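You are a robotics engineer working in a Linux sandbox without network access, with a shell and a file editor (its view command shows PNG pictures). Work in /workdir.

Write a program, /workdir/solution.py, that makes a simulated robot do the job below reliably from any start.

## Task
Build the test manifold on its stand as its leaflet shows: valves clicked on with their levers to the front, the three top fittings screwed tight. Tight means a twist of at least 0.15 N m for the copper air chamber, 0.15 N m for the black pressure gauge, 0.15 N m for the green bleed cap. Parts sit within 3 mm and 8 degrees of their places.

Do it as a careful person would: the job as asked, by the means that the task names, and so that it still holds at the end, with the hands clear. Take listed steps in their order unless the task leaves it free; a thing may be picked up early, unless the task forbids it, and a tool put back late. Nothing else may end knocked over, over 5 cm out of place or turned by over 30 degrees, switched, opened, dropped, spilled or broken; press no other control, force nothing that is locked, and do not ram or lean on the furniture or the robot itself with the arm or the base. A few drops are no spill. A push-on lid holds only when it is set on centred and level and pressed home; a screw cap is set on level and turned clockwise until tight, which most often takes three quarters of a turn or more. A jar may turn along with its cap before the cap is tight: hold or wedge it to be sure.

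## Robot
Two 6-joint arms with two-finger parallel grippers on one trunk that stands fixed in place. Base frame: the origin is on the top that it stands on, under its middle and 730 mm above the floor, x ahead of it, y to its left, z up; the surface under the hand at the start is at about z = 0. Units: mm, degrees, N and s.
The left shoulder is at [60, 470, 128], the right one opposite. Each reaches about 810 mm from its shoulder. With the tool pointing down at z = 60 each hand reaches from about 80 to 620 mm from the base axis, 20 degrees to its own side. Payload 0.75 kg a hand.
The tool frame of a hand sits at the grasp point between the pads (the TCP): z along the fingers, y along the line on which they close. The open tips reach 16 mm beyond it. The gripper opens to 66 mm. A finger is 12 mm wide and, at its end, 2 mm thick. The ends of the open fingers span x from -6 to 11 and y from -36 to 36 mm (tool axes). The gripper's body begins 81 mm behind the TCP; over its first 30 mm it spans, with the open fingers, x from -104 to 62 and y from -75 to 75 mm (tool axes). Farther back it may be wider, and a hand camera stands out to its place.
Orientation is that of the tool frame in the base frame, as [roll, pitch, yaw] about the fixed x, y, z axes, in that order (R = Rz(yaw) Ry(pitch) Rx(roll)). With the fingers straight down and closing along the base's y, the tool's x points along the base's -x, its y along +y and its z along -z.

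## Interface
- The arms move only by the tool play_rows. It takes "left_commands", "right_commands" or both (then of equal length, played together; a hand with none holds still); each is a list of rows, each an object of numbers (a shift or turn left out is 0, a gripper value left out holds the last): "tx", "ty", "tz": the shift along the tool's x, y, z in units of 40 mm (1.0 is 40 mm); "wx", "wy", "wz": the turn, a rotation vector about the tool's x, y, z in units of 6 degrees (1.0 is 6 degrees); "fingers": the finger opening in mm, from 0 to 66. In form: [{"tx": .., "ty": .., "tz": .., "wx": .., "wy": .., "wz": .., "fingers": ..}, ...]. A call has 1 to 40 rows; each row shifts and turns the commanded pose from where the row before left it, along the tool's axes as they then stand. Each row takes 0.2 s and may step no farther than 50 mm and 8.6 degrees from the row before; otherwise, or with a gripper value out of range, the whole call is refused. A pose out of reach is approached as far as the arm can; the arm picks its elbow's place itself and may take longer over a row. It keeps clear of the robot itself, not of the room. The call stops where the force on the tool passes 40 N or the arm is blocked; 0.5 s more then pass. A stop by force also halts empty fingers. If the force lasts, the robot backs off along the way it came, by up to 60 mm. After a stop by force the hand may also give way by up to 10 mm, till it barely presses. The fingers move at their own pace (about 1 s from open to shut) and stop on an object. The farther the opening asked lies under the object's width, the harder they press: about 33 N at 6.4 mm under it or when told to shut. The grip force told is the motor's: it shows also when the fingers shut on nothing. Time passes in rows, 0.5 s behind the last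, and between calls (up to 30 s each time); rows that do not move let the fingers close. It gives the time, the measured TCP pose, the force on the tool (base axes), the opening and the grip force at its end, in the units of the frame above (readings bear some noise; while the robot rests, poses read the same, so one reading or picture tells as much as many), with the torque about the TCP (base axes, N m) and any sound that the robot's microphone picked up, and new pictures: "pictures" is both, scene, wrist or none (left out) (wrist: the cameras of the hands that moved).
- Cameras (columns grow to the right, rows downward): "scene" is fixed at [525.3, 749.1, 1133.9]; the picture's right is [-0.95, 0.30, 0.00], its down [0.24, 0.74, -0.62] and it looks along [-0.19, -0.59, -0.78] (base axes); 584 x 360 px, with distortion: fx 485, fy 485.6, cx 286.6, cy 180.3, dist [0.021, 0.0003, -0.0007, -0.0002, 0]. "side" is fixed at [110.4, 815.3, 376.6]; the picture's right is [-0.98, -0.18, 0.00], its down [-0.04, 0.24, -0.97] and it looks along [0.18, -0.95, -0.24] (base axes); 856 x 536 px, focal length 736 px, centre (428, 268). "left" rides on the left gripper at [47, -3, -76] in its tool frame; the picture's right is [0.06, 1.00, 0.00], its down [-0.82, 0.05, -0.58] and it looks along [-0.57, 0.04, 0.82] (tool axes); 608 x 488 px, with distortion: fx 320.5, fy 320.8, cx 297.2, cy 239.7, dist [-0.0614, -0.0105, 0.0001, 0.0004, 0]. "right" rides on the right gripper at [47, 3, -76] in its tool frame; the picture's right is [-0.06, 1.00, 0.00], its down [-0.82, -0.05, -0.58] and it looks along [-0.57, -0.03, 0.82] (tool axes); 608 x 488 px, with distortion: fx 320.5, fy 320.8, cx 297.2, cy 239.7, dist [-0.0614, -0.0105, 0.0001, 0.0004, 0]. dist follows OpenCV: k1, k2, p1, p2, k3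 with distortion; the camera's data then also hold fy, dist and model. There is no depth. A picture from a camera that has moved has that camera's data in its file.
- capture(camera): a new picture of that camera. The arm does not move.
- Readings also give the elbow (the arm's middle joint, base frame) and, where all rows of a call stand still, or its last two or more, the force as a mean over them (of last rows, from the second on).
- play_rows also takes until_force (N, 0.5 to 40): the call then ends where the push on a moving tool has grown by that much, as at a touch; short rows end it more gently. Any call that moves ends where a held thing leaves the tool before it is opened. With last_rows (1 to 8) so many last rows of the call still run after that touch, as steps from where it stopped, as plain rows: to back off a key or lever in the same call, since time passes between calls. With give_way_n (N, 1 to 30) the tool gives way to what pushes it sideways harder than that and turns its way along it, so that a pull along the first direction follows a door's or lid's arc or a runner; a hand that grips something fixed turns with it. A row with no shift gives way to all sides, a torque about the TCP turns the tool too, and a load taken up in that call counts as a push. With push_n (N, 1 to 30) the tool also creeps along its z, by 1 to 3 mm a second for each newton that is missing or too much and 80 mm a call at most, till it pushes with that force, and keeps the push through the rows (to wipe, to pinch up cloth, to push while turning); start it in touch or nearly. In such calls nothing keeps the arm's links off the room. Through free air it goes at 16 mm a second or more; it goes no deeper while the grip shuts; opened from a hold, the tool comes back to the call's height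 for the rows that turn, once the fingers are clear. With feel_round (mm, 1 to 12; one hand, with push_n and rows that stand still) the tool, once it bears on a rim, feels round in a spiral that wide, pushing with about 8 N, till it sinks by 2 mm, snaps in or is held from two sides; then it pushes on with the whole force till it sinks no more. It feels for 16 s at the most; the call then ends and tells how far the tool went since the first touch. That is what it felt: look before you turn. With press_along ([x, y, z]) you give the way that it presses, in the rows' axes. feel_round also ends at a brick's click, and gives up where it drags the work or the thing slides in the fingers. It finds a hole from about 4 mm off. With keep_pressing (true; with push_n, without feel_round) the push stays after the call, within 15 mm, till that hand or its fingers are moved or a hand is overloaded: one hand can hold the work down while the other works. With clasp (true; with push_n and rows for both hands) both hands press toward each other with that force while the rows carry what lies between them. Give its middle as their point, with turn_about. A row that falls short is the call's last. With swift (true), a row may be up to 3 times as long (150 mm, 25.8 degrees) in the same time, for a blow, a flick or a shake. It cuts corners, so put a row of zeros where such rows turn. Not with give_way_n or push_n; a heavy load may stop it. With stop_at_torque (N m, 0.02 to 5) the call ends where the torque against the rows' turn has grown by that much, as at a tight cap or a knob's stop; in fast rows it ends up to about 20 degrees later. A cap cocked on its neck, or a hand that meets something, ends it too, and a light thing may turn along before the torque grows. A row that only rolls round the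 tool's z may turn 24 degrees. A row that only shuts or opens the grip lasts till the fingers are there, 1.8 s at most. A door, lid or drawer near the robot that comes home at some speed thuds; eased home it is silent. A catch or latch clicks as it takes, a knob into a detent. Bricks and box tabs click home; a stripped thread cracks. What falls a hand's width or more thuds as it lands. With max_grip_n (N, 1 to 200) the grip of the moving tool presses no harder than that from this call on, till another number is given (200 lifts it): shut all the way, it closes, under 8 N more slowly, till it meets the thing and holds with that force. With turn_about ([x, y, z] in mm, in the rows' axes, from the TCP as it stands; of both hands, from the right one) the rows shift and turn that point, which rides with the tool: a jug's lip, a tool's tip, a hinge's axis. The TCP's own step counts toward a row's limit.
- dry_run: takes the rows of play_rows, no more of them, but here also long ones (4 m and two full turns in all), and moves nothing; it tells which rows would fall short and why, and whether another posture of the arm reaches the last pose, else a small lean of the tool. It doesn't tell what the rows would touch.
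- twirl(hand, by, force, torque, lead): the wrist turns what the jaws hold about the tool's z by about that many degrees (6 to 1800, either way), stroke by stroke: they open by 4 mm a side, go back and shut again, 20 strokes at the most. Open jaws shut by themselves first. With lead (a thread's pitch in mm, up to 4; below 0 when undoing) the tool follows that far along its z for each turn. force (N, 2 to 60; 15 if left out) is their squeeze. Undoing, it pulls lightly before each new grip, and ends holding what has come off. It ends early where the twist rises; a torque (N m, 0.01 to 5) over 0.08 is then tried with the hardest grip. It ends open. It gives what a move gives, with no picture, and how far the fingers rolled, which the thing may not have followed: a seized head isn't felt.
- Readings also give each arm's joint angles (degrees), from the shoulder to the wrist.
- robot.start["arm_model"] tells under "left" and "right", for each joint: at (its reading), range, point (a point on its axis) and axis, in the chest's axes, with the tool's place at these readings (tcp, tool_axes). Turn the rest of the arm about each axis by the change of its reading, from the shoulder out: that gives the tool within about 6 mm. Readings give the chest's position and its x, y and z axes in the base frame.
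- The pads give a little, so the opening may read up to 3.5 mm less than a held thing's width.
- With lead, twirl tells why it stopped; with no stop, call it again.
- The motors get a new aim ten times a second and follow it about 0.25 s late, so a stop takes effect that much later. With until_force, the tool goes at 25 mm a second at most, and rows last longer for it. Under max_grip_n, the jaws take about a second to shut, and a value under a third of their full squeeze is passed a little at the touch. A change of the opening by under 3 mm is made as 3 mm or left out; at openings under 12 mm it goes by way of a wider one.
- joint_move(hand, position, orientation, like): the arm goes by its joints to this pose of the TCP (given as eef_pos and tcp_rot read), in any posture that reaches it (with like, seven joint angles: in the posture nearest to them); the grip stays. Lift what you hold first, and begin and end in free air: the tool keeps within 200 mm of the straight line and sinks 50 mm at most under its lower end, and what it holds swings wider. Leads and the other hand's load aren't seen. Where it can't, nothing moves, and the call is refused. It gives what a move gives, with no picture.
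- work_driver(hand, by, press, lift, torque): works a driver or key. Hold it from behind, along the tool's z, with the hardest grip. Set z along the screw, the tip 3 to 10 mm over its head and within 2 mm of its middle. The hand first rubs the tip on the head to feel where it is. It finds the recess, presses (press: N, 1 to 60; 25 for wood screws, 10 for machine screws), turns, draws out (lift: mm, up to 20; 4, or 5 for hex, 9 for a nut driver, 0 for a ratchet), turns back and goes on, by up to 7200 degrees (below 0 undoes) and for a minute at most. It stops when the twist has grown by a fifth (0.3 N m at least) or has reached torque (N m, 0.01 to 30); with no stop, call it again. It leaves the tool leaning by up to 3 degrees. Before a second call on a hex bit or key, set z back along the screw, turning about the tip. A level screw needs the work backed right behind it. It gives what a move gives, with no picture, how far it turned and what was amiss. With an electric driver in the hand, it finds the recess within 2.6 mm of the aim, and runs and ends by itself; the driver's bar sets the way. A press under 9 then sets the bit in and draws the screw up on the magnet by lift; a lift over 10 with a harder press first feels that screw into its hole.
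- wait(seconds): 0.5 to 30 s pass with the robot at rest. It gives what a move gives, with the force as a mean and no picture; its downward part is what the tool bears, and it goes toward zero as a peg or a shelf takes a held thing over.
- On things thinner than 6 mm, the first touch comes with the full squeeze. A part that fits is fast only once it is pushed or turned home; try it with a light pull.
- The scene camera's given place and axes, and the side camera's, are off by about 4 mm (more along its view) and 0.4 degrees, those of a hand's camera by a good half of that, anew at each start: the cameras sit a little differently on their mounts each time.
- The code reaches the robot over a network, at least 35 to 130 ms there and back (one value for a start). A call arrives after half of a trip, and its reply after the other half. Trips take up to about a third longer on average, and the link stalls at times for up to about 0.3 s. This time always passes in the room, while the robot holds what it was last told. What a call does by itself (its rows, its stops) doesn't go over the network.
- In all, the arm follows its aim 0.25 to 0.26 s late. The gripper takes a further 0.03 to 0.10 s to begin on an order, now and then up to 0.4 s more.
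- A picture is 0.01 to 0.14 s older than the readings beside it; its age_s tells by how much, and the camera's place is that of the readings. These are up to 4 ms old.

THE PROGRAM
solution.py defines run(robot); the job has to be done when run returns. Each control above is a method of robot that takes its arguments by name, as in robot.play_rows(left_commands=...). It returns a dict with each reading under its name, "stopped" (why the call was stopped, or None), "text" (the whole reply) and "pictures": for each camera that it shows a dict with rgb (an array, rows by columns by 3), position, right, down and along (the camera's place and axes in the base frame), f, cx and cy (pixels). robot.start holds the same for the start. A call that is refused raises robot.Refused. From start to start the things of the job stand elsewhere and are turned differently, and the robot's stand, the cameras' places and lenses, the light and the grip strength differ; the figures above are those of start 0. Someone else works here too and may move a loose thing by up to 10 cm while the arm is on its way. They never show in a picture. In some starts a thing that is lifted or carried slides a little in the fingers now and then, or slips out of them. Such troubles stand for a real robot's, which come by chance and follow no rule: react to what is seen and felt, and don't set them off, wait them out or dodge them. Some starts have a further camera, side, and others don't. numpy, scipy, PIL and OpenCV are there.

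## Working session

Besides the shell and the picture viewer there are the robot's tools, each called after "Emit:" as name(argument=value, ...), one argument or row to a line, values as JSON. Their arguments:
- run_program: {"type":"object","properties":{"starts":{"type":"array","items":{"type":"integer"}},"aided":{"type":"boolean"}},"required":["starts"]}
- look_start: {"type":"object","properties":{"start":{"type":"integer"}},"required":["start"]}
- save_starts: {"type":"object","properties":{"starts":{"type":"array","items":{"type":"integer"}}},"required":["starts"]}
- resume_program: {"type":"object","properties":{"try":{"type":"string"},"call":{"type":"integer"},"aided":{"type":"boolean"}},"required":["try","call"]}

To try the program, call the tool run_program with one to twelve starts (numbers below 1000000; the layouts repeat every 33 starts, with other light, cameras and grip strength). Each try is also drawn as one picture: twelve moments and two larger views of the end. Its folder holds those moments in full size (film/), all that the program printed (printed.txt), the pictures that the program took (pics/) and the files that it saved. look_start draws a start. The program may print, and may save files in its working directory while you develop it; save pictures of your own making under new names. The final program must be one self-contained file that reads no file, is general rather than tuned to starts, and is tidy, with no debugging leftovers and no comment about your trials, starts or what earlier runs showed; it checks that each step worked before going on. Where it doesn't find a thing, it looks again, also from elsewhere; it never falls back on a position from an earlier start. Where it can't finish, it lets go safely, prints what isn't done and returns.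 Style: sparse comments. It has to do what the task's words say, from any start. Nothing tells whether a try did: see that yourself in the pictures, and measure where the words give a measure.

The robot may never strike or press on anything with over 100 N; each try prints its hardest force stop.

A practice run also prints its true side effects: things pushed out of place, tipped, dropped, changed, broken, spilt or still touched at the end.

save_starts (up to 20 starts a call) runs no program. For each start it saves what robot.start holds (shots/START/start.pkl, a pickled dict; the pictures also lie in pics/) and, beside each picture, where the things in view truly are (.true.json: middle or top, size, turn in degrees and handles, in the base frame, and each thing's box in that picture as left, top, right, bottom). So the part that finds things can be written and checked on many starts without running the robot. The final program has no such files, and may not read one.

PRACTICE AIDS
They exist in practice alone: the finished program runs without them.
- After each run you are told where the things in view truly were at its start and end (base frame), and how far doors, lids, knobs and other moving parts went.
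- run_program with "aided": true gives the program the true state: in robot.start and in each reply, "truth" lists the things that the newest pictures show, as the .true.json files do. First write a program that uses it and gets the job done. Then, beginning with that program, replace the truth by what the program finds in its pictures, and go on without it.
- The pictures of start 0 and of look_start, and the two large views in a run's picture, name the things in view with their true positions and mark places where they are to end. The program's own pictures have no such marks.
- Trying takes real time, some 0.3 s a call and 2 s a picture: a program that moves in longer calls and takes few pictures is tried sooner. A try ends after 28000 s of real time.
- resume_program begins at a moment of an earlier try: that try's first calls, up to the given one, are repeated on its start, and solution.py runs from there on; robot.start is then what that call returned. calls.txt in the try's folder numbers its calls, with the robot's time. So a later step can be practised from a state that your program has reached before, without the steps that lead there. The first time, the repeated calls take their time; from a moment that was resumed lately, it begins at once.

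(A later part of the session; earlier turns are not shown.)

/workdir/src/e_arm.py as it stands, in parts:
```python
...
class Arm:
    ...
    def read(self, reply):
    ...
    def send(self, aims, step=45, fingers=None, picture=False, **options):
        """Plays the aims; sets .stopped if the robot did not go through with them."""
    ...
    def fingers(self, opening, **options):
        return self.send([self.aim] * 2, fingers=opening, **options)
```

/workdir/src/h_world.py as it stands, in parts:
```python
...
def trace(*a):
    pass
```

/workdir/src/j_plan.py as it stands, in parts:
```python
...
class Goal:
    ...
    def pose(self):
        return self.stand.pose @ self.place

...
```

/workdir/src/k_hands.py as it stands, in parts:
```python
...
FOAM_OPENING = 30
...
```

```bash
cd /workdir; cat src/j_plan.py src/k_hands.py src/l_build.py
```

```text
# ---------------------------------------------------------------- planning grasps

PAD = vec(2.0, 0, 8)
BACK, LIFT, SPARE = 55.0, 45.0, 6.0
ALONG_TUBE = frame(ry(90), (0, 0, 2))
# round stretches to take a part by: their axis, their radius, and places along it with a cost each
VALVE_GRIPS = [(np.eye(4), 13.3, [(25, 0), (-25, 0)]), (np.eye(4), 15.9, [(-2, 0)])]
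GRIPS = {
    'red': VALVE_GRIPS, 'yellow': VALVE_GRIPS, 'blue': VALVE_GRIPS,
    'pipe': [(np.eye(4), 7.6, [(33, 0), (-33, 0), (10, 0.1), (-10, 0.1)])],
    'sleeve': [(np.eye(4), 16.8, [(15, 0), (-15, 0)])],
    'header': [(ALONG_TUBE, 12.8, [(0, 0), (40, 1), (-40, 1)]), (np.eye(4), 13.1, [(-23, 0.2)])],
    'chamber': [(np.eye(4), 13.1, [(16, 0), (-6, 0.1)])],
    'gauge': [(np.eye(4), 24.7, [(9.5, 0)]), (np.eye(4), 11.2, [(-12, 0.4)])],
    'cap': [(np.eye(4), 15.1, [(10, 0), (7, 0.1)]), (np.eye(4), 11.1, [(-8, 0.2)])],
}
MEETING_PLACES = [(215, 0, 215), (215, 90, 200), (215, -90, 200), (300, 130, 230), (180, 0, 300), (300, 60, 380)]


class Grasp:
    """A pose of the tool in a part's frame."""

    def __init__(self, pose, width, cost=0.0, key=None, axis=EZ):
        self.pose, self.width, self.cost, self.key, self.axis = pose, width, cost, key, axis
        self.opening = min(66.0, width + 2 * SPARE)


def backed(T, far):
    return shifted(T, -far * T[:3, 2])


def list_grasps(thing):
    found, shape = [], thing.free_kind.shape
    for axis, radius, places in GRIPS[thing.sort]:
        hand = np.vstack([hand_points(2 * radius + 2.5), hand_points(2 * radius + 2 * SPARE)])
        radii = np.r_[BEAD_RADII * (BEADS[:, 2] < -45), BEAD_RADII + 2.5]
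        for (place, cost), lean, depth in itertools.product(places, range(-165, 181, 15), (0, 3.5)):
            if depth and radius > 10:
                continue
            key = (radius, place, lean, depth)
            poses = [axis @ frame(R, place * EZ - R @ (PAD + depth * EZ))
                     for R in (rz(turn) @ ry(lean) @ DOWN for turn in turns(24))]
            X = np.array([apply(T, hand) for T in poses[:1 if thing.round else 24]])
            gaps = clearance([(shape, np.eye(4))], X, radii, 2.0)
            found += [Grasp(T, 2 * radius, cost + depth / 10, key if thing.round else key + (k,), axis[:3, 2])
                      for k, T in enumerate(poses) if gaps[0 if thing.round else k] > 0]
    return found


def strain_of(q):
    """A cost for postures near the joints' limits."""
    return max(0.0, 1 - slack(q) / 20) ** 2 + 0.15 * (q[3] / 90) ** 2 + 0.05 * (q[5] / 150) ** 4


class Planner:
    """Chooses the grasps by which a part gets from where it is to a goal, with handovers if need be."""

    def __init__(self, world, thing, goal, barred=()):
        self.world, self.thing, self.goal, self.barred = world, thing, goal, barred
        thing.free_kind.grasps = self.grasps = getattr(thing.free_kind, 'grasps', None) or list_grasps(thing)
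        self.rooms = {arm: Room(world, arm, [thing], beside=[]) for arm in world.arms.values()}
        self.seats, self.onwards, self.finals = {}, {}, {}

    def seat(self, arm, grasp):
        """The cost of setting the part in with this grasp, and the part's pose for that."""
        if grasp.key is None or (arm, grasp.key) not in self.seats:
            self.seats[arm, grasp.key] = self.goal.best_way(self.rooms[arm], grasp)
        return self.seats[arm, grasp.key]

    def final_grasps(self, arm):
        if arm not in self.finals:
            costs = [(grasp.cost + self.seat(arm, grasp)[0], grasp) for grasp in self.grasps]
            self.finals[arm] = sorted((pair for pair in costs if pair[0] < 10), key=lambda pair: pair[0])
        return self.finals[arm]

    def elbow_room(self, hold, grasp):
        """The gap between a hand that holds the part and one that comes to take it."""
        points = hand_points(grasp.opening)
        gap = 30.0
        for width, far, away in ((hold.width, 0, 0), (hold.opening, 0, 0), (hold.width, 25, 0), (hold.opening, 0, 25)):
            X = apply(backed(grasp.pose, far), hand_points(grasp.width) if width > hold.width else points)
            gap = min(gap, clearance(hand_solids(backed(hold.pose, away), width), X, 1.6 * BEAD_RADII, 12.0))
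            if gap < 3:
                break
        return gap

    def meeting(self, giver, hold, grasp):
        """The cost of the best pose in the air for a handover, and that pose of the part."""
        taker, a, b = giver.mate, hold.pose[:3, 2], grasp.pose[:3, 2]
        level = rotv(swing(a - b, EY if giver.side == 'right' else -EY))
        ways = [rz(yaw) @ rx(tip) @ ry(roll) @ level for yaw in (0, 25, -25) for tip in (0, 30, -30) for roll in turns(12)]
        ways = [R for R in ways if max(R[2] @ a, R[2] @ b) < 0.2]
        for k, place in enumerate(MEETING_PLACES):
            options = []
            for R in ways:
                T = frame(R, place - R @ grasp.pose[:3, 3])
                first = giver.joints_for(T @ hold.pose, 8)
                second = None if first is None else taker.joints_for(T @ grasp.pose, 8)
                if second is not None:
                    options.append((0.1 * k + strain_of(first) + strain_of(second), T, first, second))
            for cost, T, first, second in sorted(options, key=lambda option: option[0])[:6]:
                lines = [arm.line(backed(T @ g.pose, BACK), T @ g.pose, 4) for arm, g in ((giver, hold), (taker, grasp))]
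                if None in lines:
                    continue
                points = apply(T, self.thing.kind.skin)
                if min(self.rooms[giver].gaps(lines[0][::2], 66).min(), self.rooms[taker].gaps(lines[1][::2], 66).min(),
                       clearance(self.rooms[giver].solids, points), points[:, 2].min() - 40) > 20:
                    return cost, T
        return np.inf, None

    def onward(self, arm, hold, passes, bound=10.0):
        """The cheapest way on from a hold: its cost, and the other hand's grasp and the meeting if it is needed."""
        best = (self.seat(arm, hold)[0], None, None)
        if passes == 0 or best[0] < 1:
            return best
        options = self.final_grasps(arm.mate)
        if passes > 1 and self.final_grasps(arm):
            floor, upright = 1 + self.final_grasps(arm)[0][0], hold.pose[:3, 2]
            options = options + [(floor + g.cost + 0.3 * abs(g.pose[2, 2]) + 0.1 * (1 + g.pose[:3, 2] @ upright), g)
                                 for g in self.grasps[::2] if abs(g.pose[2, 2]) < 0.6 and g.pose[:3, 2] @ upright < 0.1]
            options.sort(key=lambda pair: pair[0])
        tried = 0
        for floor, grasp in options:
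            if 1 + floor + 0.15 >= min(best[0], bound) or tried > 8:
                break
            if (arm.mate, grasp.key) in self.barred or grasp.pose[:3, 2] @ hold.pose[:3, 2] > 0.5:
                continue
            gap = self.elbow_room(hold, grasp)
            if gap < 3:
                continue
            cost = 1 + grasp.cost + 0.7 * (1 - gap / 12) ** 2
            rest = self.onward_cached(arm.mate, grasp, passes - 1)
            if cost + rest + 0.15 < min(best[0], bound):
                tried += 1
                extra, T = self.meeting(arm, hold, grasp)
                if cost + rest + extra < best[0]:
                    best = (cost + rest + extra, grasp, T)
        return best

    def onward_cached(self, arm, grasp, passes):
        if (arm, grasp.key, passes) not in self.onwards:
            self.onwards[arm, grasp.key, passes] = self.onward(arm, grasp, passes)[0]
        return self.onwards[arm, grasp.key, passes]

    def reach_in(self, arm, grasp):
        """The cost of taking the part up from where it lies with this grasp, and the opening to come with."""
        T, room = self.thing.pose @ grasp.pose, self.rooms[arm]
        lines = arm.line(backed(T, BACK), T, 3), arm.line(T, shifted(T, LIFT * EZ), 3)
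        if None in lines:
            return np.inf, None
        for opening in (grasp.opening, grasp.width + SPARE):
            gap = room.gaps(lines[0][-1:], opening, 10.0)[0]
            if gap > 1.5:
                gap = min(gap, room.gaps(lines[0][:-1] + lines[1][1:], opening, 10.0).min())
            if gap > 1.5:
                return 0.8 * (1 - min(gap, 8) / 8) ** 2 + 0.4 * (opening < grasp.opening), opening
        return np.inf, None

    def pick(self):
        """The best first grasp: its whole cost, the arm, the grasp and the opening."""
        options, pose = [], self.thing.pose
        floors = {arm: min([pair[0] for pair in self.final_grasps(arm)[:1]] + [10]) for arm in self.rooms}
        for grasp in self.grasps:
            T = pose @ grasp.pose
            lean = angle(T[:3, 2], -EZ)
            for arm in self.rooms if lean < 80 else ():
                q = None if (arm, grasp.key) in self.barred else arm.joints_for(T, 3)
                if q is not None:
                    cost = grasp.cost + (lean / 60) ** 2 + 0.5 * (T[2, 1] / 0.5) ** 2 + strain_of(q)
                    floor = min(self.seat(arm, grasp)[0], 1.15 + floors[arm.mate], 2.3 + floors[arm])
                    options.append((cost + floor, cost, arm, grasp))
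        best = (10.0, None, None, None)
        for floor, cost, arm, grasp in sorted(options, key=lambda option: option[0]):
            if floor >= best[0] - 0.1:
                break
            if cost + self.onwards.get((arm, grasp.key, 2), 0) < best[0]:
                extra, opening = self.reach_in(arm, grasp)
                if floor + extra < best[0] and cost + extra + self.onward_cached(arm, grasp, 2) < best[0]:
                    best = (cost + extra + self.onward_cached(arm, grasp, 2), arm, grasp, opening)
        return best


class Goal:
    """Where a part is to sit, and how far over that it starts to go in."""

    def __init__(self, thing, stand, place, entry, base=()):
        self.thing, self.stand, self.place, self.entry, self.base = thing, stand, place, entry, list(base)
        self.foot = -thing.kind.shape.cloud[:, 2].min()
        spins = [rz(a) for a in (turns(24) if thing.round else (0, 180) if thing.sort == 'header' else (0,))]
        flips = (0, 180) if thing.sort in ('pipe', 'sleeve') else (0,)
        self.variants = np.array([frame(R @ rx(a)) for R in spins for a in flips])

    @property
    def pose(self):
        return self.stand.pose @ self.place

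    def best_way(self, room, grasp):
        arm, options = room.arm, []
        for variant in self.variants[(self.variants[:, 2, :3] @ grasp.pose[:3, 2]) < -0.7]:
            T = self.pose @ variant @ grasp.pose
            ends = [arm.joints_for(shifted(T, rise * EZ), 4) for rise in (-3, self.entry + HOVER)]
            if ends[0] is not None and ends[1] is not None:
                lean = angle(T[:3, 2], -EZ)
                options.append(((lean / 28) ** 2 + strain_of(ends[0]) + strain_of(ends[1]), variant))
        best = (np.inf, None)
        for cost, variant in sorted(options, key=lambda option: option[0]):
            if cost > best[0] - 0.05:
                break
            T = self.pose @ variant @ grasp.pose
            lines = arm.line(T, shifted(T, (self.entry + HOVER) * EZ), 3), arm.line(T, backed(T, 35), 3)
            if None not in lines:
                gap = room.gaps(lines[0][::2] + lines[1][1:], grasp.opening, 10.0).min()
                cost += 0.8 * (1 - gap / 10) ** 2
                if gap > 2 and cost < best[0]:
                    best = (cost, variant)
        return best


HOVER = 14.0

# ---------------------------------------------------------------- handling

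PARK = {'left': frame(rz(-30) @ DOWN, (230, 340, 270)), 'right': frame(rz(30) @ DOWN, (230, -400, 270))}
FOAM_OPENING = 30


def play_in_fingers(local, amount):
    """How a held part may have slid, swung and rolled."""
    A = carry(np.eye(3), PAD, local[:3, 3])
    roll = np.r_[0, 0, 0, 3 * local[:3, 2]]
    return (A @ spread(1, 0.1, 1, 0.4, 2.5, 0.4) @ A.T + np.outer(roll, roll)) * amount ** 2


class Hands:
    """Moves, looks, grasps and handovers, each of them checked."""

    def __init__(self, robot):
        self.robot, self.world = robot, World(robot)
        self.widths = {}

    def load(self, arm):
        return next((thing for thing in self.world.known() if thing.holder is arm), None)

    def check(self, arm):
        thing = self.load(arm)
        if thing is not None and arm.gap < thing.gap - 7:
            self.world.put(thing, None, spread(0))
            raise Trouble(f'the {thing.name} slipped out')
        if arm.stopped:
            raise Trouble(f'the {arm.side} arm was stopped: {arm.stopped}')

    def go(self, arm, q, fingers=None):
        if q is None:
            raise Trouble('out of reach')
        if np.abs(q - arm.q).max() > 0.5:
            stops = Room(self.world, arm).route(q, max(arm.gap, fingers or 0))
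            if stops is None:
                raise Trouble('no free way')
            arm.play(stops, fingers=fingers, step=45 if self.load(arm) is None else 30)
        elif fingers is not None:
            arm.fingers(fingers)
        self.check(arm)

    def park(self, arm):
        if apart(arm.pose, PARK[arm.side])[0] > 15:
            self.go(arm, arm.joints_for(PARK[arm.side]))

    def slide(self, arm, T, step=15, **options):
        path = arm.line(arm.pose, T)
        if path is None:
            raise Trouble('out of reach')
        arm.play(path[1:], step=step, **options)
        self.check(arm)

    def settle(self, arm, T, tolerance=1.0, tries=4):
        for _ in range(tries):
            far, turn = apart(arm.pose, T)
            trace('settle', twist_from(arm.pose, T))
            if far < tolerance and turn < tolerance:
                break
            self.slide(arm, T, 8)

    def snap(self, arm):
        reply = arm.send([arm.aim], picture=True)
        return self.world.develop(arm, reply['pictures'][arm.side])

    def see_load(self, arm, thing, photo=None, slight=0.6):
        """Measures how a held part sits in the fingers."""
        photo = photo or self.snap(arm)
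        for doubt in (slight, 6):
            self.world.loosen(thing, play_in_fingers(thing.local, doubt))
            seen = self.world.observe(photo, thing)
            if seen:
                break
        trace('photo', photo, 'load')
        return seen

    def take_hold(self, arm, thing, grasp):
        arm.fingers(FOAM_OPENING if thing.sort == 'sleeve' else 0)
        arm.send([arm.aim] * 3)
        trace('grip', thing.name, grasp.width, arm.gap, arm.grip)
        if abs(arm.gap - grasp.width) > 7 or arm.grip < 0.6:
            return False
        local = inv(arm.pose) @ thing.pose
        middle = apply(local, apply(grasp.pose, PAD))
        axis = local[:3, :3] @ grasp.axis
        local = shifted(turned(local, swing(axis, axis * (1, 0, 1)), middle), -middle[1] * EY)
        if thing.round:
            local[:3, 0], local[:3, 1] = np.cross(EY, local[:3, 2]), EY
        self.world.put(thing, local, play_in_fingers(local, 1.6) + spread(0.4, 1), arm)
        thing.width, thing.gap = grasp.width, arm.gap
        return True

    def hold_of(self, thing):
        return Grasp(inv(thing.local), thing.width)

    def pick(self, arm, thing, grasp, opening):
        world = self.world
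        self.park(arm.mate)
        self.go(arm, arm.joints_for(backed(thing.pose @ grasp.pose, BACK)), opening)
        expected, photo = thing.pose, self.snap(arm)
        world.loosen(thing, spread(0.5, 1))
        seen = world.observe(photo, thing)
        trace('photo', photo, 'pick')
        if not seen:
            raise Trouble(f'the {thing.name} is not where it was')
        T = thing.pose @ grasp.pose
        self.slide(arm, backed(T, 30))
        self.settle(arm, backed(T, 30), 2.0, 2)
        self.slide(arm, T, 10)
        self.settle(arm, T, 1.2, 2)
        if not self.take_hold(arm, thing, grasp):
            raise Trouble(f'the {thing.name} was missed')
        self.slide(arm, shifted(arm.pose, LIFT * EZ), 10)
        self.see_load(arm, thing)

    def hand_over(self, giver, thing, grasp, meeting):
        world, taker = self.world, giver.mate
        self.park(taker)
        self.go(giver, giver.joints_for(meeting @ inv(thing.local)))
        self.see_load(giver, thing)
        self.go(taker, taker.joints_for(backed(thing.pose @ grasp.pose, BACK)), grasp.opening)
        if not self.see_load(taker, thing):
            raise Trouble(f'the {thing.name} is not seen in the hand')
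        self.slide(taker, backed(thing.pose @ grasp.pose, 30))
        self.see_load(taker, thing)
        self.settle(taker, backed(thing.pose @ grasp.pose, 30), 2.0, 2)
        self.slide(taker, thing.pose @ grasp.pose, 8)
        self.settle(taker, thing.pose @ grasp.pose, 1.2, 2)
        opening = thing.width + 2 * SPARE
        if not self.take_hold(taker, thing, grasp):
            raise Trouble(f'the {thing.name} was missed')
        giver.fingers(opening)
        self.slide(giver, backed(giver.pose, BACK), 10)
        self.check(taker)
        self.see_load(giver, thing)
        self.see_load(taker, thing)

    def fetch(self, thing, goal):
        """Gets the part into a hand that can set it in; gives that arm and the part's pose at the goal."""
        planner = Planner(self.world, thing, goal)
        if thing.holder is None:
            cost, arm, grasp, opening = planner.pick()
            trace('pick', thing.name, cost, arm and arm.side, grasp and grasp.key)
            if arm is None:
                raise Trouble(f'no way to take the {thing.name}')
            self.pick(arm, thing, grasp, opening)
        for passes in (2, 2, 1, 0):
            arm, hold = thing.holder, self.hold_of(thing)
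            cost, grasp, meeting = planner.onward(arm, hold, passes)
            trace('onward', cost, grasp and grasp.key, hold.pose[:3, 3], hold.pose[:3, 2])
            if cost == np.inf:
                break
            if grasp is None:
                return arm, planner.seat(arm, hold)[1]
            self.hand_over(arm, thing, grasp, meeting)
        raise Trouble(f'no way to bring the {thing.name}')

# ---------------------------------------------------------------- building

PECKS = [(0, 0)] * 2 + [tuple(r * rz(a)[:2, 0]) for r, n in ((1.4, 5), (2.8, 8)) for a in turns(n)]


class Seating:
    """A held part on its way down the line to its seat."""

    def __init__(self, hands, arm, thing, goal, variant):
        self.hands, self.world, self.arm, self.thing, self.goal, self.variant = hands, hands.world, arm, thing, goal, variant
        self.shift, self.trim = np.zeros(3), np.zeros(6)

    def part_at(self, rise):
        return shifted(self.goal.pose @ self.variant, self.shift + rise * EZ)

    def tool_at(self, rise):
        return self.part_at(rise) @ inv(self.thing.local)

    @property
    def rise(self):
        return self.thing.pose[2, 3] - self.goal.pose[2, 3]

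    def miss(self):
        """How far the part's lower end lies beside its line."""
        foot = self.variant[:3, :3].T @ (0, 0, -self.goal.foot)
        return (apply(self.thing.pose, foot) - apply(self.part_at(0), foot))[:2]

    def look(self):
        photo = self.hands.snap(self.arm)
        for thing in [self.world.stand] + self.goal.base:
            self.world.observe(photo, thing)
        return self.hands.see_load(self.arm, self.thing, photo, 1.0)

    def peck(self):
        """Lines the part up just over its seat and lowers it lightly; True if it has gone in."""
        hands, arm, entry = self.hands, self.arm, self.goal.entry
        for k in range(5):
            if k and norm(self.miss()) < 0.7 and abs(self.rise - entry - 2.5) < 1.5:
                break
            hands.slide(arm, self.tool_at(entry + 2.5), 6)
        above = self.miss()
        for depth in (4, 7):
            hands.slide(arm, self.tool_at(entry - depth), 3, free=False)
            trace('peck', self.shift[:2], above, self.miss(), self.rise - entry, arm.force)
            if self.rise < entry - 2.8:
                return True
        hands.slide(arm, self.tool_at(entry + 3), 5)
        return False

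    def enter(self):
        for k, offset in enumerate(PECKS):
            self.shift = np.r_[offset, 0]
            if k % 4 == 0:
                self.hands.slide(self.arm, self.tool_at(self.goal.entry + HOVER * (1 if k == 0 else 0.5)), 8)
                self.look()
            if self.peck():
                return True
        return False

    def push(self, force, ahead=1.5):
        """Presses straight down from where the part now is, and keeps the hand over the seat."""
        arm = self.arm
        here, q = (arm.joints_for(self.tool_at(self.rise - depth)) for depth in (0, ahead))
        lag = arm.friction * np.clip((q - here) / ahead / 0.03, -1, 1)
        aim = q + sag(arm.side, q) + lag + arm.strain(q, -force * EZ, self.part_at(self.rise)[:3, 3]) + self.trim
        reply = arm.send([aim] * 3, step=5)
        self.trim += np.clip(0.5 * (arm.joints_for(self.tool_at(self.rise)) - arm.q), -0.4, 0.4)
        trace('push', force, self.rise, self.miss(), self.thing.pose[:2, 2], arm.force)
        return reply

    def ease(self):
        self.arm.send([self.arm.q + sag(self.arm.side, self.arm.q)] * 3, step=8)
        self.arm.anchor()

    def lower(self, most):
        """Feeds the part down its line, with more force only where it sticks."""
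        force = 0
        for _ in range(30):
            before = self.rise
            reply = self.push(force, np.clip(before, 1.5, 12))
            if 'snap' in reply['text'] or self.arm.stopped:
                break
            if before - self.rise < 1.5:
                if force >= most:
                    break
                force += 4
```

```bash
cd /workdir; cat dev/harness.py dev/exp_seat.py dev/mk.sh dev/last.sh dev/mos.py dev/lib.py dev/replay.py dev/t.py
```

```text
# ======== dev harness
import pickle, glob, time, os, sys
np.set_printoptions(suppress=True,precision=2,linewidth=200)
LOG=open('log.txt','w')
def log(*a):
    print(*[np.round(x,2) if isinstance(x,(np.ndarray,float)) else x for x in a],file=LOG,flush=True)
class Rec:
    def __init__(s,robot): s.r=robot;s.start=robot.start;s.Refused=robot.Refused;s.n=0;s.last=robot.start;s.calls=[]
    def __getattr__(s,name):
        f=getattr(s.r,name)
        def g(**k):
            r=f(**k);s.n+=1
            if 'time' in r: s.last=r
            s.calls.append((name,k,{a:b for a,b in r.items() if a not in('pictures','truth')}))
            return r
        return g
    def dump(s): pickle.dump(s.calls,open('calls.pkl','wb'))
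def checkpoint(w,tag):
    r=w.robot
    st={'n':r.n,'key':(r.last['time'],r.last['left_joint angles'],r.last['right_joint angles']),'cov':w.cov,'wood':w.wood,'last_q':w.last_q,
        'boards':[T for _,T in w.boards],'arms':{s:{k:v for k,v in a.__dict__.items() if k not in('robot','mate')} for s,a in w.arms.items()},
        'things':{n:(t.local,t.holder and t.holder.side) for n,t in w.things.items()},'widths':{n:getattr(t,'width',0) for n,t in w.things.items()},'gaps':{n:getattr(t,'gap',0) for n,t in w.things.items()}}
    pickle.dump(st,open('ck_%s_%d.pkl'%(tag,r.n),'wb'));log('checkpoint',tag,r.n,r.last['time']);r.dump()
def restore(robot):
    s=robot.start;start=os.getcwd().split('start')[-1]
    best=min(((abs(st['key'][0]-s['time'])+np.abs(np.subtract(st['key'][2],s['right_joint angles'])).sum()+np.abs(np.subtract(st['key'][1],s['left_joint angles'])).sum(),f,st) for f in glob.glob('/workdir/runs/*_start%s/ck_*.pkl'%start) for st in [pickle.load(open(f,'rb'))]),key=lambda x:x[0])
    st=best[2];log('restored',best[:2]);robot.n=st['n']
    World.find_mount=lambda *a:None;robot.start=dict(s,pictures={'left':0,'right':0})
    w=World(robot);w.cov,w.wood,w.last_q=st['cov'],st['wood'],st['last_q']
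    w.boards=[(board_shape(*b[1:]),T) for b,T in zip(BOARDS,st['boards'])]
    for k,a in w.arms.items(): a.__dict__.update({x:y for x,y in st['arms'][k].items() if x!='mate'})
    for n,(l,h) in st['things'].items(): w.things[n].local,w.things[n].holder=l,h and w.arms[h];w.things[n].width=st.get('widths',{}).get(n,0);w.things[n].gap=st.get('gaps',{}).get(n,0)
    return w
def draw(w,ph,name,k=1):
    im=cv2.resize(np.clip(ph.soft/256*125/np.exp(ph.wood[2]),0,255).astype(np.uint8),None,fx=k,fy=k,interpolation=cv2.INTER_CUBIC)
    ts=w.known();sc=[(t.kind.shape,t.pose) for t in ts]+w.boards
    for i in range(len(ts)):
        c=ph.match(ph.contour(sc+ph.screens,i),3)
        for u,o,t in zip(c['uv'],c['offset'],c['trust']):
            cv2.circle(im,tuple(int(x) for x in((u+.5)*k-.5)*16),12,(0,255,0) if t>.3 and abs(o)<1.3 else (255,0,255) if t>.3 else (0,255,255),-1,cv2.LINE_AA,4)
    cv2.imwrite(name+'.png',im[...,::-1])
SURVEY = {
    'right': [(310, -145, 260, 0, 0), (350, -250, 240, -60, -15), (150, -250, 240, 30, -15), (200, -100, 240, 120, -15),
              (330, -250, 230, 90, 0), (250, -350, 240, 150, -15), (350, -450, 240, 90, -15), (450, -450, 240, 60, -15), (250, -350, 240, 30, -15), (300, -400, 260, 0, 0)],
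    'left': [(280, 0, 240, -75, 15), (250, 50, 240, 0, -15), (150, 150, 240, 0, -15), (300, 250, 240, -90, -15),
             (350, 200, 240, -150, -15), (380, 50, 230, -120, 15), (450, 350, 240, -60, -15), (330, 250, 260, 0, 0)]}
def boot(robot):
    robot=Rec(robot)
    if robot.start['time']>0.5: return restore(robot)
    w=World(robot);P=[]
    for s in ('right','left'):
        a=w.arms[s];p=robot.last[s+'_eef_pos']
        r=robot.joint_move(hand=s,position=list(map(float,p)),orientation=[180,0,180],like=list(robot.start[s+'_joint angles']))
        a.aim=inverse(s,frame(DOWN,p));a.read(r)
        for x,y,z,yaw,tilt in SURVEY[s]:
            r=a.play([a.joints_for(frame(rz(yaw)@ry(-tilt)@DOWN,(x,y,z)))],picture=True)
            for b in w.arms.values(): b.read(r)
            ph=w.develop(a,r['pictures'][s]);w.observe(ph,w.stand);P.append(ph)
    for ph in P: w.recall(ph)
    w.find_all(P,ground_points((30,620),(-580,340)))
    for ph in P:
        w.recall(ph)
        for t in w.known():
            if t is not w.stand: w.observe(ph,t)
    for t in w.things.values(): log(t.name,t.local is not None and t.pose[:3,3],t.local is not None and t.pose[:3,2])
    checkpoint(w,'survey')
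    return w
W=[None];NP=[0];OB=[];RS=[]
def trace(what,*a):
    if what=='reply':
        r=a[1];x=[l for l in r['text'].split('\n') if not l.startswith(('left_','right_','time','chest')) and 'picture' not in l.lower() and 'joints allow' not in l and 'stops so far' not in l]
        if x: log('  reply',a[0],r['time'],' | '.join(x)[:400])
    elif what=='photo':
        NP[0]+=1;draw(W[0],a[0],'p%03d_%s'%(NP[0],a[1]));log('  photo',NP[0],a[1],*OB[-6:]);OB.clear()
    elif what=='observe':
        f=a[1];OB.append('%s %.2f/%.0f/%.1f'%(a[0],f.share,f.points,f.surprise))
    elif what=='rest': RS.append(a);pickle.dump(RS,open('rest.pkl','wb'))
    elif what not in('find','best','board','settle'): log(' ',what,*a)
def hands(robot):
    h=Hands.__new__(Hands);h.world=W[0]=boot(robot);h.robot=h.world.robot;return h
def run(robot):
    h=hands(robot);w=h.world;T=w.things
    steps=[('pipe 2',0,130,20,['yellow']),('pipe 3',-80,130,20,['blue']),('sleeve 1',80,127,80,['pipe 1']),('sleeve 2',-80,127,80,['pipe 3']),('header',0,192,20,['pipe 1','pipe 2','pipe 3'])]
    0 and w.put_on_stand(T['pipe 1'],w.stand.pose@frame(None,(0,80,130)),spread(0.7,0.7,0.2,0.5,0.5,0.1))
    try:
      for n,y,z,en,base in steps:
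        t=T[n];g=Goal(t,w.stand,frame(rz(90),(0,y,z)),en,[T[b] for b in base])
        if t.holder is None and norm(t.pose[:3,3]-g.pose[:3,3])<8: continue
        log('=====',n)
        a,v=h.fetch(t,g);h.park(a.mate);S=Seating(h,a,t,g,v)
        h.go(a,a.joints_for(S.tool_at(g.entry+HOVER+10)))
        checkpoint(w,'hover')
        if not S.enter(): break
        S.lower(8 if n!='header' else 16)
        S.ease();log('eased',S.rise,S.miss());h.see_load(a,t,slight=2);log('seen',S.rise,S.miss(),t.local[:3,3],t.local[:3,2])
        a.fingers(t.width+14);w.put_down(t,spread(1.5,3));h.slide(a,backed(a.pose,50),10)
        ph=h.snap(a);w.observe(ph,w.stand);w.observe(ph,t);trace('photo',ph,'done');M=inv(w.stand.pose)@t.pose;log('final',M[:3,3],M[:3,2],M[:3,0])
        checkpoint(w,n[:3])
    finally: w.robot.dump()
#!/bin/bash
cd /workdir; cat src/[a-y]_*.py dev/harness.py dev/$1.py > solution.py; python -m py_compile solution.py
#!/bin/bash
cd /workdir; d=$(ls -d runs/*${1:+_start$1} | tail -1); echo $d; cut -c1-${2:-240} $d/log.txt
from common import *
import sys
d=sorted(glob.glob('/workdir/runs/'+sys.argv[1]+'*'))[-1];k=float(os.environ.get('K',0.66));H=int(os.environ.get('H',488))
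ims=[]
for n in sys.argv[2:]:
    f=glob.glob(d+'/p%03d_*'%int(n))[0];im=cv2.resize(cv2.imread(f)[:H,:,::-1],None,fx=k,fy=k,interpolation=cv2.INTER_AREA);cv2.putText(im,os.path.basename(f)[1:-4],(3,14),0,0.5,(255,255,255));ims.append(im)
save('m',mosaic(ims,min(len(ims),int(os.environ.get('N',3)))))
import glob as _g
from common import *
for _f in sorted(_g.glob('/workdir/src/[a-y]_*.py')): exec(compile(open(_f).read(),_f,'exec'))
PAL=np.array([(120,90,60),(200,160,0),(255,110,30),(255,0,0),(255,255,0),(0,60,255),(0,200,0),(0,0,0),(255,255,255),(90,140,170),(255,0,255),(128,128,128),(60,0,60)],np.float32)
def classes(ph): return (ODDS[ph.cells(ph.soft)]@PAL).astype(np.uint8)
def readT(r,h): return frame(Rot.from_euler('xyz',r[h+'_tcp_rot'],degrees=True).as_matrix(),r[h+'_eef_pos'])
def overlay(ph,scene,k=2,ks=None,reach=3,gain=None):
    im=up(np.clip(ph.rgb*(gain or 125/np.exp(ph.wood[2])),0,255).astype(np.uint8),k)
    for i in (range(len(scene)) if ks is None else ks):
        c=ph.match(ph.contour(scene,i),reach)
        for u,o,t in zip(c['uv'],c['offset'],c['trust']):
            cv2.circle(im,tuple(int(x) for x in((u+.5)*k-.5)*16),14,(0,255,0) if t>.3 and abs(o)<1.2 else (255,0,255) if t>.3 else (0,255,255),-1,cv2.LINE_AA,4)
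    return im
class Fake:
    def __init__(s,st): s.start=st;s.n=0
def from_ck(f):
    st=pickle.load(open(f,'rb'));s=int(f.split('start')[-1].split('/')[0]);fm=World.find_mount;World.find_mount=lambda *a:None
    w=World(Fake(load(s)));World.find_mount=fm;w.cov,w.wood,w.last_q=st['cov'],st['wood'],st['last_q']
    w.boards=[(board_shape(*b[1:]),T) for b,T in zip(BOARDS,st['boards'])]
    for k,a in w.arms.items(): a.__dict__.update({k:v for k,v in st['arms'][k].items() if k!='mate'})
    for n,(l,h) in st['things'].items(): w.things[n].local,w.things[n].holder=l,h and w.arms[h]
    return w
from lib import *
import time
SS=[0,4,7,12,13,14,19,22,24,26,27,31]
class Fake:
    def __init__(s,st): s.start=st
def survey(s):
    st,L=pickle.load(open(glob.glob(f'/workdir/runs/*_start{s}/log.pkl')[0] if 0 else f'/workdir/runs/009_start{s}/log.pkl','rb'))
    return st,L
def show(w,ph,things,k=1):
    im=up(np.clip(ph.soft/256*125/np.exp(ph.wood[2]),0,255).astype(np.uint8),k)
    sc=[(t.kind.shape,t.pose) for t in things]+w.boards
    for i in range(len(things)):
        c=ph.match(ph.contour(sc+ph.screens,i),3)
        for u,o,t in zip(c['uv'],c['offset'],c['trust']):
            cv2.circle(im,tuple(int(x) for x in((u+.5)*k-.5)*16),12,(0,255,0) if t>.3 and abs(o)<1.3 else (255,0,255) if t>.3 else (0,255,255),-1,cv2.LINE_AA,4)
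    return im
from parts_dims import NM
def true_list(s):
    import re
    return truth(s)
def cmp(w,s):
    o=[];A=[];B=[]
    for t in w.known():
        c=apply(t.pose,(6.4,0,0) if t.name in('red','yellow','blue') else (0,0,0))
        tt=min((x['centre'] for x in truth(s) if NM.get(x['name'])==t.name.split()[0]),key=lambda x:norm(x-c),default=None)
        if tt is not None and norm(tt-c)<15: A.append(c);B.append(tt)
    A,B=np.array(A),np.array(B,float);M=cv2.estimateAffinePartial2D(A[:,:2].copy(),B[:,:2].copy(),method=cv2.LMEDS)[0]
    G=frame(rz(np.degrees(np.arctan2(M[1,0],M[0,0]))));G[:2,3]=np.median(B-apply(G,A),0)[:2];w.gauge=G
    for t in w.things.values():
        if t.name=='stand': continue
        if t.local is None: o.append(t.name+':MISSING');continue
        c=apply(G@t.pose,(6.4,0,0) if t.name in('red','yellow','blue') else (0,0,0))
        tt=min((x for x in truth(s) if NM.get(x['name'])==t.name.split()[0]),key=lambda x:norm(x['centre']-c),default=None)
        if tt is None: o.append(t.name+':?');continue
        tilt=angle(t.pose[:3,2],EZ);d=abs(tilt-tt['tilt'])
        if t.name.split()[0] in('pipe','sleeve'): d=min(d,abs(180-tilt-tt['tilt']))
        e=norm(tt['centre']-c)
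        o.append('%s:%.1f/%.0f%s'%(t.name[:3],e,d,'!!' if e>3 or d>5 else ''))
    return ' '.join(o)
def full(s):
    st,L=survey(s);w=World(Fake(st));P=[]
    for h,q0,aim,r in L:
        for a in w.arms.values(): a.read(r)
        ph=w.develop(w.arms[h],r['pictures'][h]);w.observe(ph,w.stand);P.append(ph)
    for ph in P: w.recall(ph)
    w.find_all(P,ground_points((30,620),(-580,340)))
    for ph in P:
        w.recall(ph)
        for t in w.known():
            if t is not w.stand: w.observe(ph,t)
    return w,P,L
from replay import *
import lib,sys
out=[];obs=[]
def tr(a,n,f):
    if a=='best': out.append('%s %.2f/%.2f'%(n[:3],f.share,f.paint))
    if a=='board': out.append('B%.1f'%n)
    if a=='observe' and f.points>12: obs.append((f.share,f.surprise))
lib.trace=tr
for s in map(int,sys.argv[1:]):
    t0=time.time();out.clear();obs.clear();w,P,L=full(s)
    print(s,'%.0fs'%(time.time()-t0),cmp(w,s));print('    ',*out,[(w.gauge@T)[:2,3].round().tolist() for _,T in w.boards],np.percentile([o[0] for o in obs],[2,10,50]),np.percentile([o[1] for o in obs],[50,98]))
```

```bash
cd /workdir; ls runs/020_start4 | head -40; dev/last.sh 4 200 | head -50; ls v | head -50; ls start0/pics
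```

```text
calls.pkl
calls.txt
ck_hover_323.pkl
ck_sle_355.pkl
film
film.png
log.txt
p001_pick.png
p002_load.png
p003_load.png
p004_load.png
p005_load.png
p006_load.png
p007_load.png
p008_load.png
p009_load.png
p010_load.png
p011_load.png
p012_load.png
p013_load.png
p014_load.png
p015_done.png
p016_pick.png
pics
printed.txt
rest.pkl
solution.py
runs/020_start4
restored (np.float64(1.1000000000000587), '/workdir/runs/017_start4/ck_pip_279.pkl')
===== sleeve 1
  pick sleeve 1 2.55 right (16.8, 15, -90, 0)
  photo 1 pick sleeve 1 1.00/60/0.7
  reply right 552.4 stopped in row 2 (right hand): the held thing left the tool; the commanded pose is now the measured one
  grip sleeve 1 33.6 29.2 1.2
  photo 2 load sleeve 1 1.00/99/0.2
  onward 2.51 (16.8, -15, 90, 0) [-7.34  0.01 17.27] [ 1.   -0.01 -0.01]
  photo 3 load sleeve 1 0.72/81/0.3
  photo 4 load sleeve 1 0.62/94/1.4
  photo 5 load sleeve 1 0.69/89/0.8
  reply left 578.6 stopped in row 2 (left hand): the held thing left the tool; the commanded pose is now the measured one
  grip sleeve 1 33.6 28.4 3.1
  photo 6 load sleeve 1 0.62/114/1.7
  photo 7 load sleeve 1 0.59/72/2.0
  onward 1.05 (16.8, 15, 0, 0) [  7.7   -1.13 -17.56] [-1.    0.04  0.  ]
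  photo 8 load sleeve 1 0.65/89/1.3
  photo 9 load sleeve 1 0.44/78/1.1 sleeve 1 0.48/76/1.8
  photo 10 load sleeve 1 0.30/77/1.4 sleeve 1 0.38/74/0.6
  grip sleeve 1 33.6 30.0 0.9
  reply left 613.0 heard: thud
  photo 11 load sleeve 1 0.00/38/0.0 sleeve 1 0.00/38/0.4
  photo 12 load sleeve 1 0.12/85/1.8 sleeve 1 0.08/90/1.9
  onward 0.0 None [ 2.95  0.   22.89] [ 0.01  0.   -1.  ]
checkpoint hover 323 626.5
  photo 13 load stand 0.65/118/0.6 sleeve 1 0.12/69/3.3 sleeve 1 0.13/69/3.0
  peck [0 0] [-0.18 -0.45] [2.41 2.08] -3.41 [1.8 2.  1. ]
  push 0 64.77 [1.23 0.56] [-0. -0.] [3.56 3.67 1.49]
  push 0 53.41 [0.59 1.76] [ 0. -0.] [2.38 2.86 1.17]
  push 0 37.68 [-0.34  0.25] [0. 0.] [3.01 3.32 1.24]
  push 0 21.97 [0.14 0.51] [0. 0.] [3.   3.37 0.9 ]
  push 0 8.56 [-0.17  0.34] [0. 0.] [2.07 2.34 0.89]
  push 0 -2.25 [-0.11  0.03] [-0. -0.] [1.63 2.4  0.44]
  push 0 -4.84 [-0.7  -0.52] [-0. -0.] [1.46 1.56 1.1 ]
  push 0 -6.05 [-0.43 -0.25] [-0. -0.] [0.75 1.31 1.15]
  push 4 -9.58 [-1.31 -1.25] [0.   0.01] [0.11 0.15 1.11]
  push 4 -13.87 [-0.8  -0.75] [0.01 0.01] [0.41 0.66 1.36]
  push 4 -19.01 [-0.66 -0.47] [0. 0.] [0.81 1.02 1.16]
  push 4 -23.92 [-0.39 -0.31] [-0.  0.] [0.57 0.52 1.2 ]
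  push 4 -28.34 [0.13 0.26] [-0.  0.] [0.15 0.45 1.19]
  push 4 -32.24 [-0.01  0.26] [-0. -0.] [0.2  0.6  1.22]
  push 4 -35.94 [0.65 0.87] [-0. -0.] [0.52 0.13 1.13]
  push 4 -41.04 [ 0.11 -0.08] [0. 0.] [0.34 0.79 1.35]
  push 4 -43.09 [1.49 2.08] [-0.01 -0.01] [0.5  0.9  9.81]
  push 4 -43.12 [1.45 2.11] [-0.01 -0.01] [ 1.2   1.92 10.81]
  push 8 -43.36 [-0.43 -0.11] [-0. -0.] [-0.95 -1.01 10.9 ]
eased -40.75 [0.35 0.12]
  photo 14 load
seen -40.61 [0.57 0.3 ] [ 3.15  0.   22.87] [-0.01  0.   -1.  ]
a.png
b.png
m.png
m0.png
m1.png
m2.png
000_left.json
000_left.png
000_right.json
000_right.png
000_scene.json
000_scene.png
000_side.json
000_side.png
```

View /workdir/start0/pics/000_side.png

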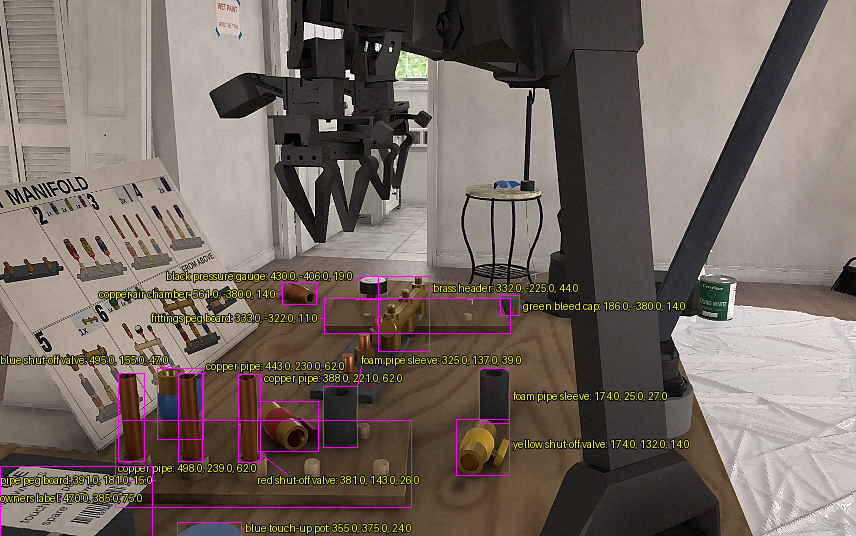

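```bash
cd /workdir; python - <<'E'
import re
p='src/j_plan.py';s=open(p).read()
s=s.replace("""        flips = (0, 180) if thing.sort in ('pipe', 'sleeve') else (0,)
""","""        flips = (0, 180) if thing.sort in ('pipe', 'sleeve') else (0,)
        self.lean = LEANS.get(thing.sort, 28)
""")
s=s.replace("""@ grasp.pose[:3, 2]) < -0.7]:""","""@ grasp.pose[:3, 2]) < -math.cos(math.radians(1.65 * self.lean))]:""")
s=s.replace("(lean / 28) ** 2","(lean / self.lean) ** 2")
s=s.replace("HOVER = 14.0","HOVER = 14.0\nLEANS = {'sleeve': 62, 'pipe': 34}")
open(p,'w').write(s)
p='src/k_hands.py';s=open(p).read()
s=s.replace("FOAM_OPENING = 30","FOAM_OPENING = 26")
open(p,'w').write(s)
p='src/l_build.py';s=open(p).read()
s=s.replace("if 'snap' in reply['text'] or self.arm.stopped:","if 'snap' in reply['text'] or self.arm.stopped or self.rise < -5:")
open(p,'w').write(s)
E
dev/mk.sh exp_seat
```

```text
(no output)
```

Emit:
resume_program(
  try="017_start4",
  call=279,
)

```text
start 4: the program crashed; ended at 556 s after 10 calls; force stops 0; side effects: manifold lagging is still touched; picture: runs/021_start4/film.png
truly, at the start (base frame, mm): copper pipe middle [487.0, 110.0, 62.0], turned -86.0 degrees; copper pipe middle [431.0, 105.0, 62.0], turned -86.0 degrees; copper pipe middle [376.0, 101.0, 62.0], turned -86.0 degrees; foam pipe sleeve middle [176.0, -192.0, 27.0], turned -20.0 degrees; foam pipe sleeve middle [450.0, -142.0, 16.0], turned -94.0 degrees; brass header middle [408.0, -454.0, 44.0], turned -178.0 degrees; red shut-off valve middle [402.0, 21.0, 47.0], turned -86.0 degrees; yellow shut-off valve middle [207.0, 29.0, 19.0], turned 137.0 degrees; blue shut-off valve middle [477.0, 27.0, 47.0], turned -86.0 degrees; copper air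 chamber middle [265.0, -261.0, 14.0], turned -19.0 degrees; black pressure gauge middle [242.0, -198.0, 19.0], turned -123.0 degrees; green bleed cap middle [439.0, -210.0, 14.0], turned 101.0 degrees; pipe peg board middle [376.0, 61.0, 15.0], turned -86.0 degrees; fittings peg board middle [348.0, -445.0, 11.0], turned -82.0 degrees; blue touch-up pot middle [355.0, 275.0, 24.0], turned -90.0 degrees; owners label middle [470.0, 285.0, 75.0], turned -90.0 degrees
truly, at the end (base frame, mm): copper pipe middle [360.0, -270.0, 130.0], turned 79.0 degrees; copper pipe middle [360.0, -190.0, 130.0], turned 91.0 degrees; copper pipe middle [361.0, -109.0, 130.0], turned -79.0 degrees; foam pipe sleeve middle [176.0, -192.0, 27.0], turned -20.0 degrees; foam pipe sleeve middle [451.0, -142.0, 16.0], turned -94.0 degrees; brass header middle [408.0, -454.0, 44.0], turned -178.0 degrees; red shut-off valve middle [354.0, -110.0, 65.0], turned -91.0 degrees; yellow shut-off valve middle [354.0, -190.0, 65.0], turned -90.0 degrees; blue shut-off valve middle [353.0, -270.0, 65.0], turned -88.0 degrees; copper air chamber middle [265.0, -261.0, 14.0], turned -19.0 degrees; black pressure gauge middle [242.0, -198.0, 19.0], turned -123.0 degrees; green bleed cap middle [439.0, -210.0, 14.0], turned 101.0 degrees; leaflet middle [642.0, -182.0, 133.0], turned -90.0 degrees; pipe peg board middle [375.0, 61.0, 15.0], turned -86.0 degrees; yellow knob box middle [260.0, 365.0, 18.0], turned -87.0 degrees; red key box middle [260.0, 275.0, 15.0], turned -87.0 degrees
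Traceback (most recent call last):
  File "solution.py", line 1889, in run
    a,v=h.fetch(t,g);h.park(a.mate);S=Seating(h,a,t,g,v)
        ~~~~~~~^^^^^
  File "solution.py", line 1701, in fetch
    self.pick(arm, thing, grasp, opening)
    ~~~~~~~~~^^^^^^^^^^^^^^^^^^^^^^^^^^^^
  File "solution.py", line 1667, in pick
    raise Trouble(f'the {thing.name} was missed')
<run_path>.Trouble: the sleeve 1 was missed
```

```bash
cd /workdir; dev/last.sh 4 170
```

```text
runs/021_start4
restored (np.float64(1.1000000000000587), '/workdir/runs/017_start4/ck_pip_279.pkl')
===== sleeve 1
  pick sleeve 1 1.76 right (16.8, 15, -90, 0)
  photo 1 pick sleeve 1 1.00/60/0.6
  reply right 554.5 stopped in row 2 (right hand): the held thing left the tool; the commanded pose is now the measured one
  grip sleeve 1 33.6 26.5 0.9
```

```bash
cd /workdir; python - <<'E'
p='src/k_hands.py';s=open(p).read()
s=s.replace("""        arm.fingers(FOAM_OPENING if thing.sort == 'sleeve' else 0)
        arm.send([arm.aim] * 3)
""","""        arm.fingers(0, max_grip_n=FOAM_GRIP if thing.sort == 'sleeve' else 200)
        trace('grip', thing.name, grasp.width, arm.gap, arm.grip)
        arm.send([arm.aim] * 3)
""")
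s=s.replace("abs(arm.gap - grasp.width) > 7 or arm.grip < 0.6","abs(arm.gap - grasp.width) > (13 if thing.sort == 'sleeve' else 7)")
s=s.replace("FOAM_OPENING = 26","FOAM_GRIP = 3")
open(p,'w').write(s)
E
dev/mk.sh exp_seat
```

```text
(no output)
```

Emit:
resume_program(
  try="017_start4",
  call=279,
)

```text
start 4: the program ran to its end; ended at 788 s after 141 calls; force stops 0; side effects: none; picture: runs/022_start4/film.png
truly, at the start (base frame, mm): copper pipe middle [487.0, 110.0, 62.0], turned -86.0 degrees; copper pipe middle [431.0, 105.0, 62.0], turned -86.0 degrees; copper pipe middle [376.0, 101.0, 62.0], turned -86.0 degrees; foam pipe sleeve middle [176.0, -192.0, 27.0], turned -20.0 degrees; foam pipe sleeve middle [450.0, -142.0, 16.0], turned -94.0 degrees; brass header middle [408.0, -454.0, 44.0], turned -178.0 degrees; red shut-off valve middle [402.0, 21.0, 47.0], turned -86.0 degrees; yellow shut-off valve middle [207.0, 29.0, 19.0], turned 137.0 degrees; blue shut-off valve middle [477.0, 27.0, 47.0], turned -86.0 degrees; copper air chamber middle [265.0, -261.0, 14.0], turned -19.0 degrees; black pressure gauge middle [242.0, -198.0, 19.0], turned -123.0 degrees; green bleed cap middle [439.0, -210.0, 14.0], turned 101.0 degrees; pipe peg board middle [376.0, 61.0, 15.0], turned -86.0 degrees; fittings peg board middle [348.0, -445.0, 11.0], turned -82.0 degrees; blue touch-up pot middle [355.0, 275.0, 24.0], turned -90.0 degrees; owners label middle [470.0, 285.0, 75.0], turned -90.0 degrees
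truly, at the end (base frame, mm): copper pipe middle [360.0, -270.0, 130.0], turned 81.0 degrees; copper pipe middle [360.0, -190.0, 130.0], turned 91.0 degrees; copper pipe middle [360.0, -110.0, 130.0], turned -80.0 degrees; foam pipe sleeve middle [360.0, -270.0, 127.0], turned -43.0 degrees; foam pipe sleeve middle [360.0, -110.0, 127.0], turned -37.0 degrees; brass header middle [360.0, -190.0, 192.0], turned -90.0 degrees; red shut-off valve middle [354.0, -110.0, 65.0], turned -91.0 degrees; yellow shut-off valve middle [354.0, -190.0, 65.0], turned -90.0 degrees; blue shut-off valve middle [353.0, -270.0, 65.0], turned -88.0 degrees; copper air chamber middle [265.0, -261.0, 14.0], turned -19.0 degrees; black pressure gauge middle [242.0, -198.0, 19.0], turned -123.0 degrees; green bleed cap middle [439.0, -210.0, 14.0], turned 101.0 degrees; yellow knob box middle [260.0, 365.0, 18.0], turned -87.0 degrees; red key box middle [260.0, 275.0, 15.0], turned -87.0 degrees; green touch-up pot middle [355.0, 365.0, 24.0], turned -90.0 degrees; blue touch-up pot middle [355.0, 275.0, 24.0], turned -90.0 degrees
```

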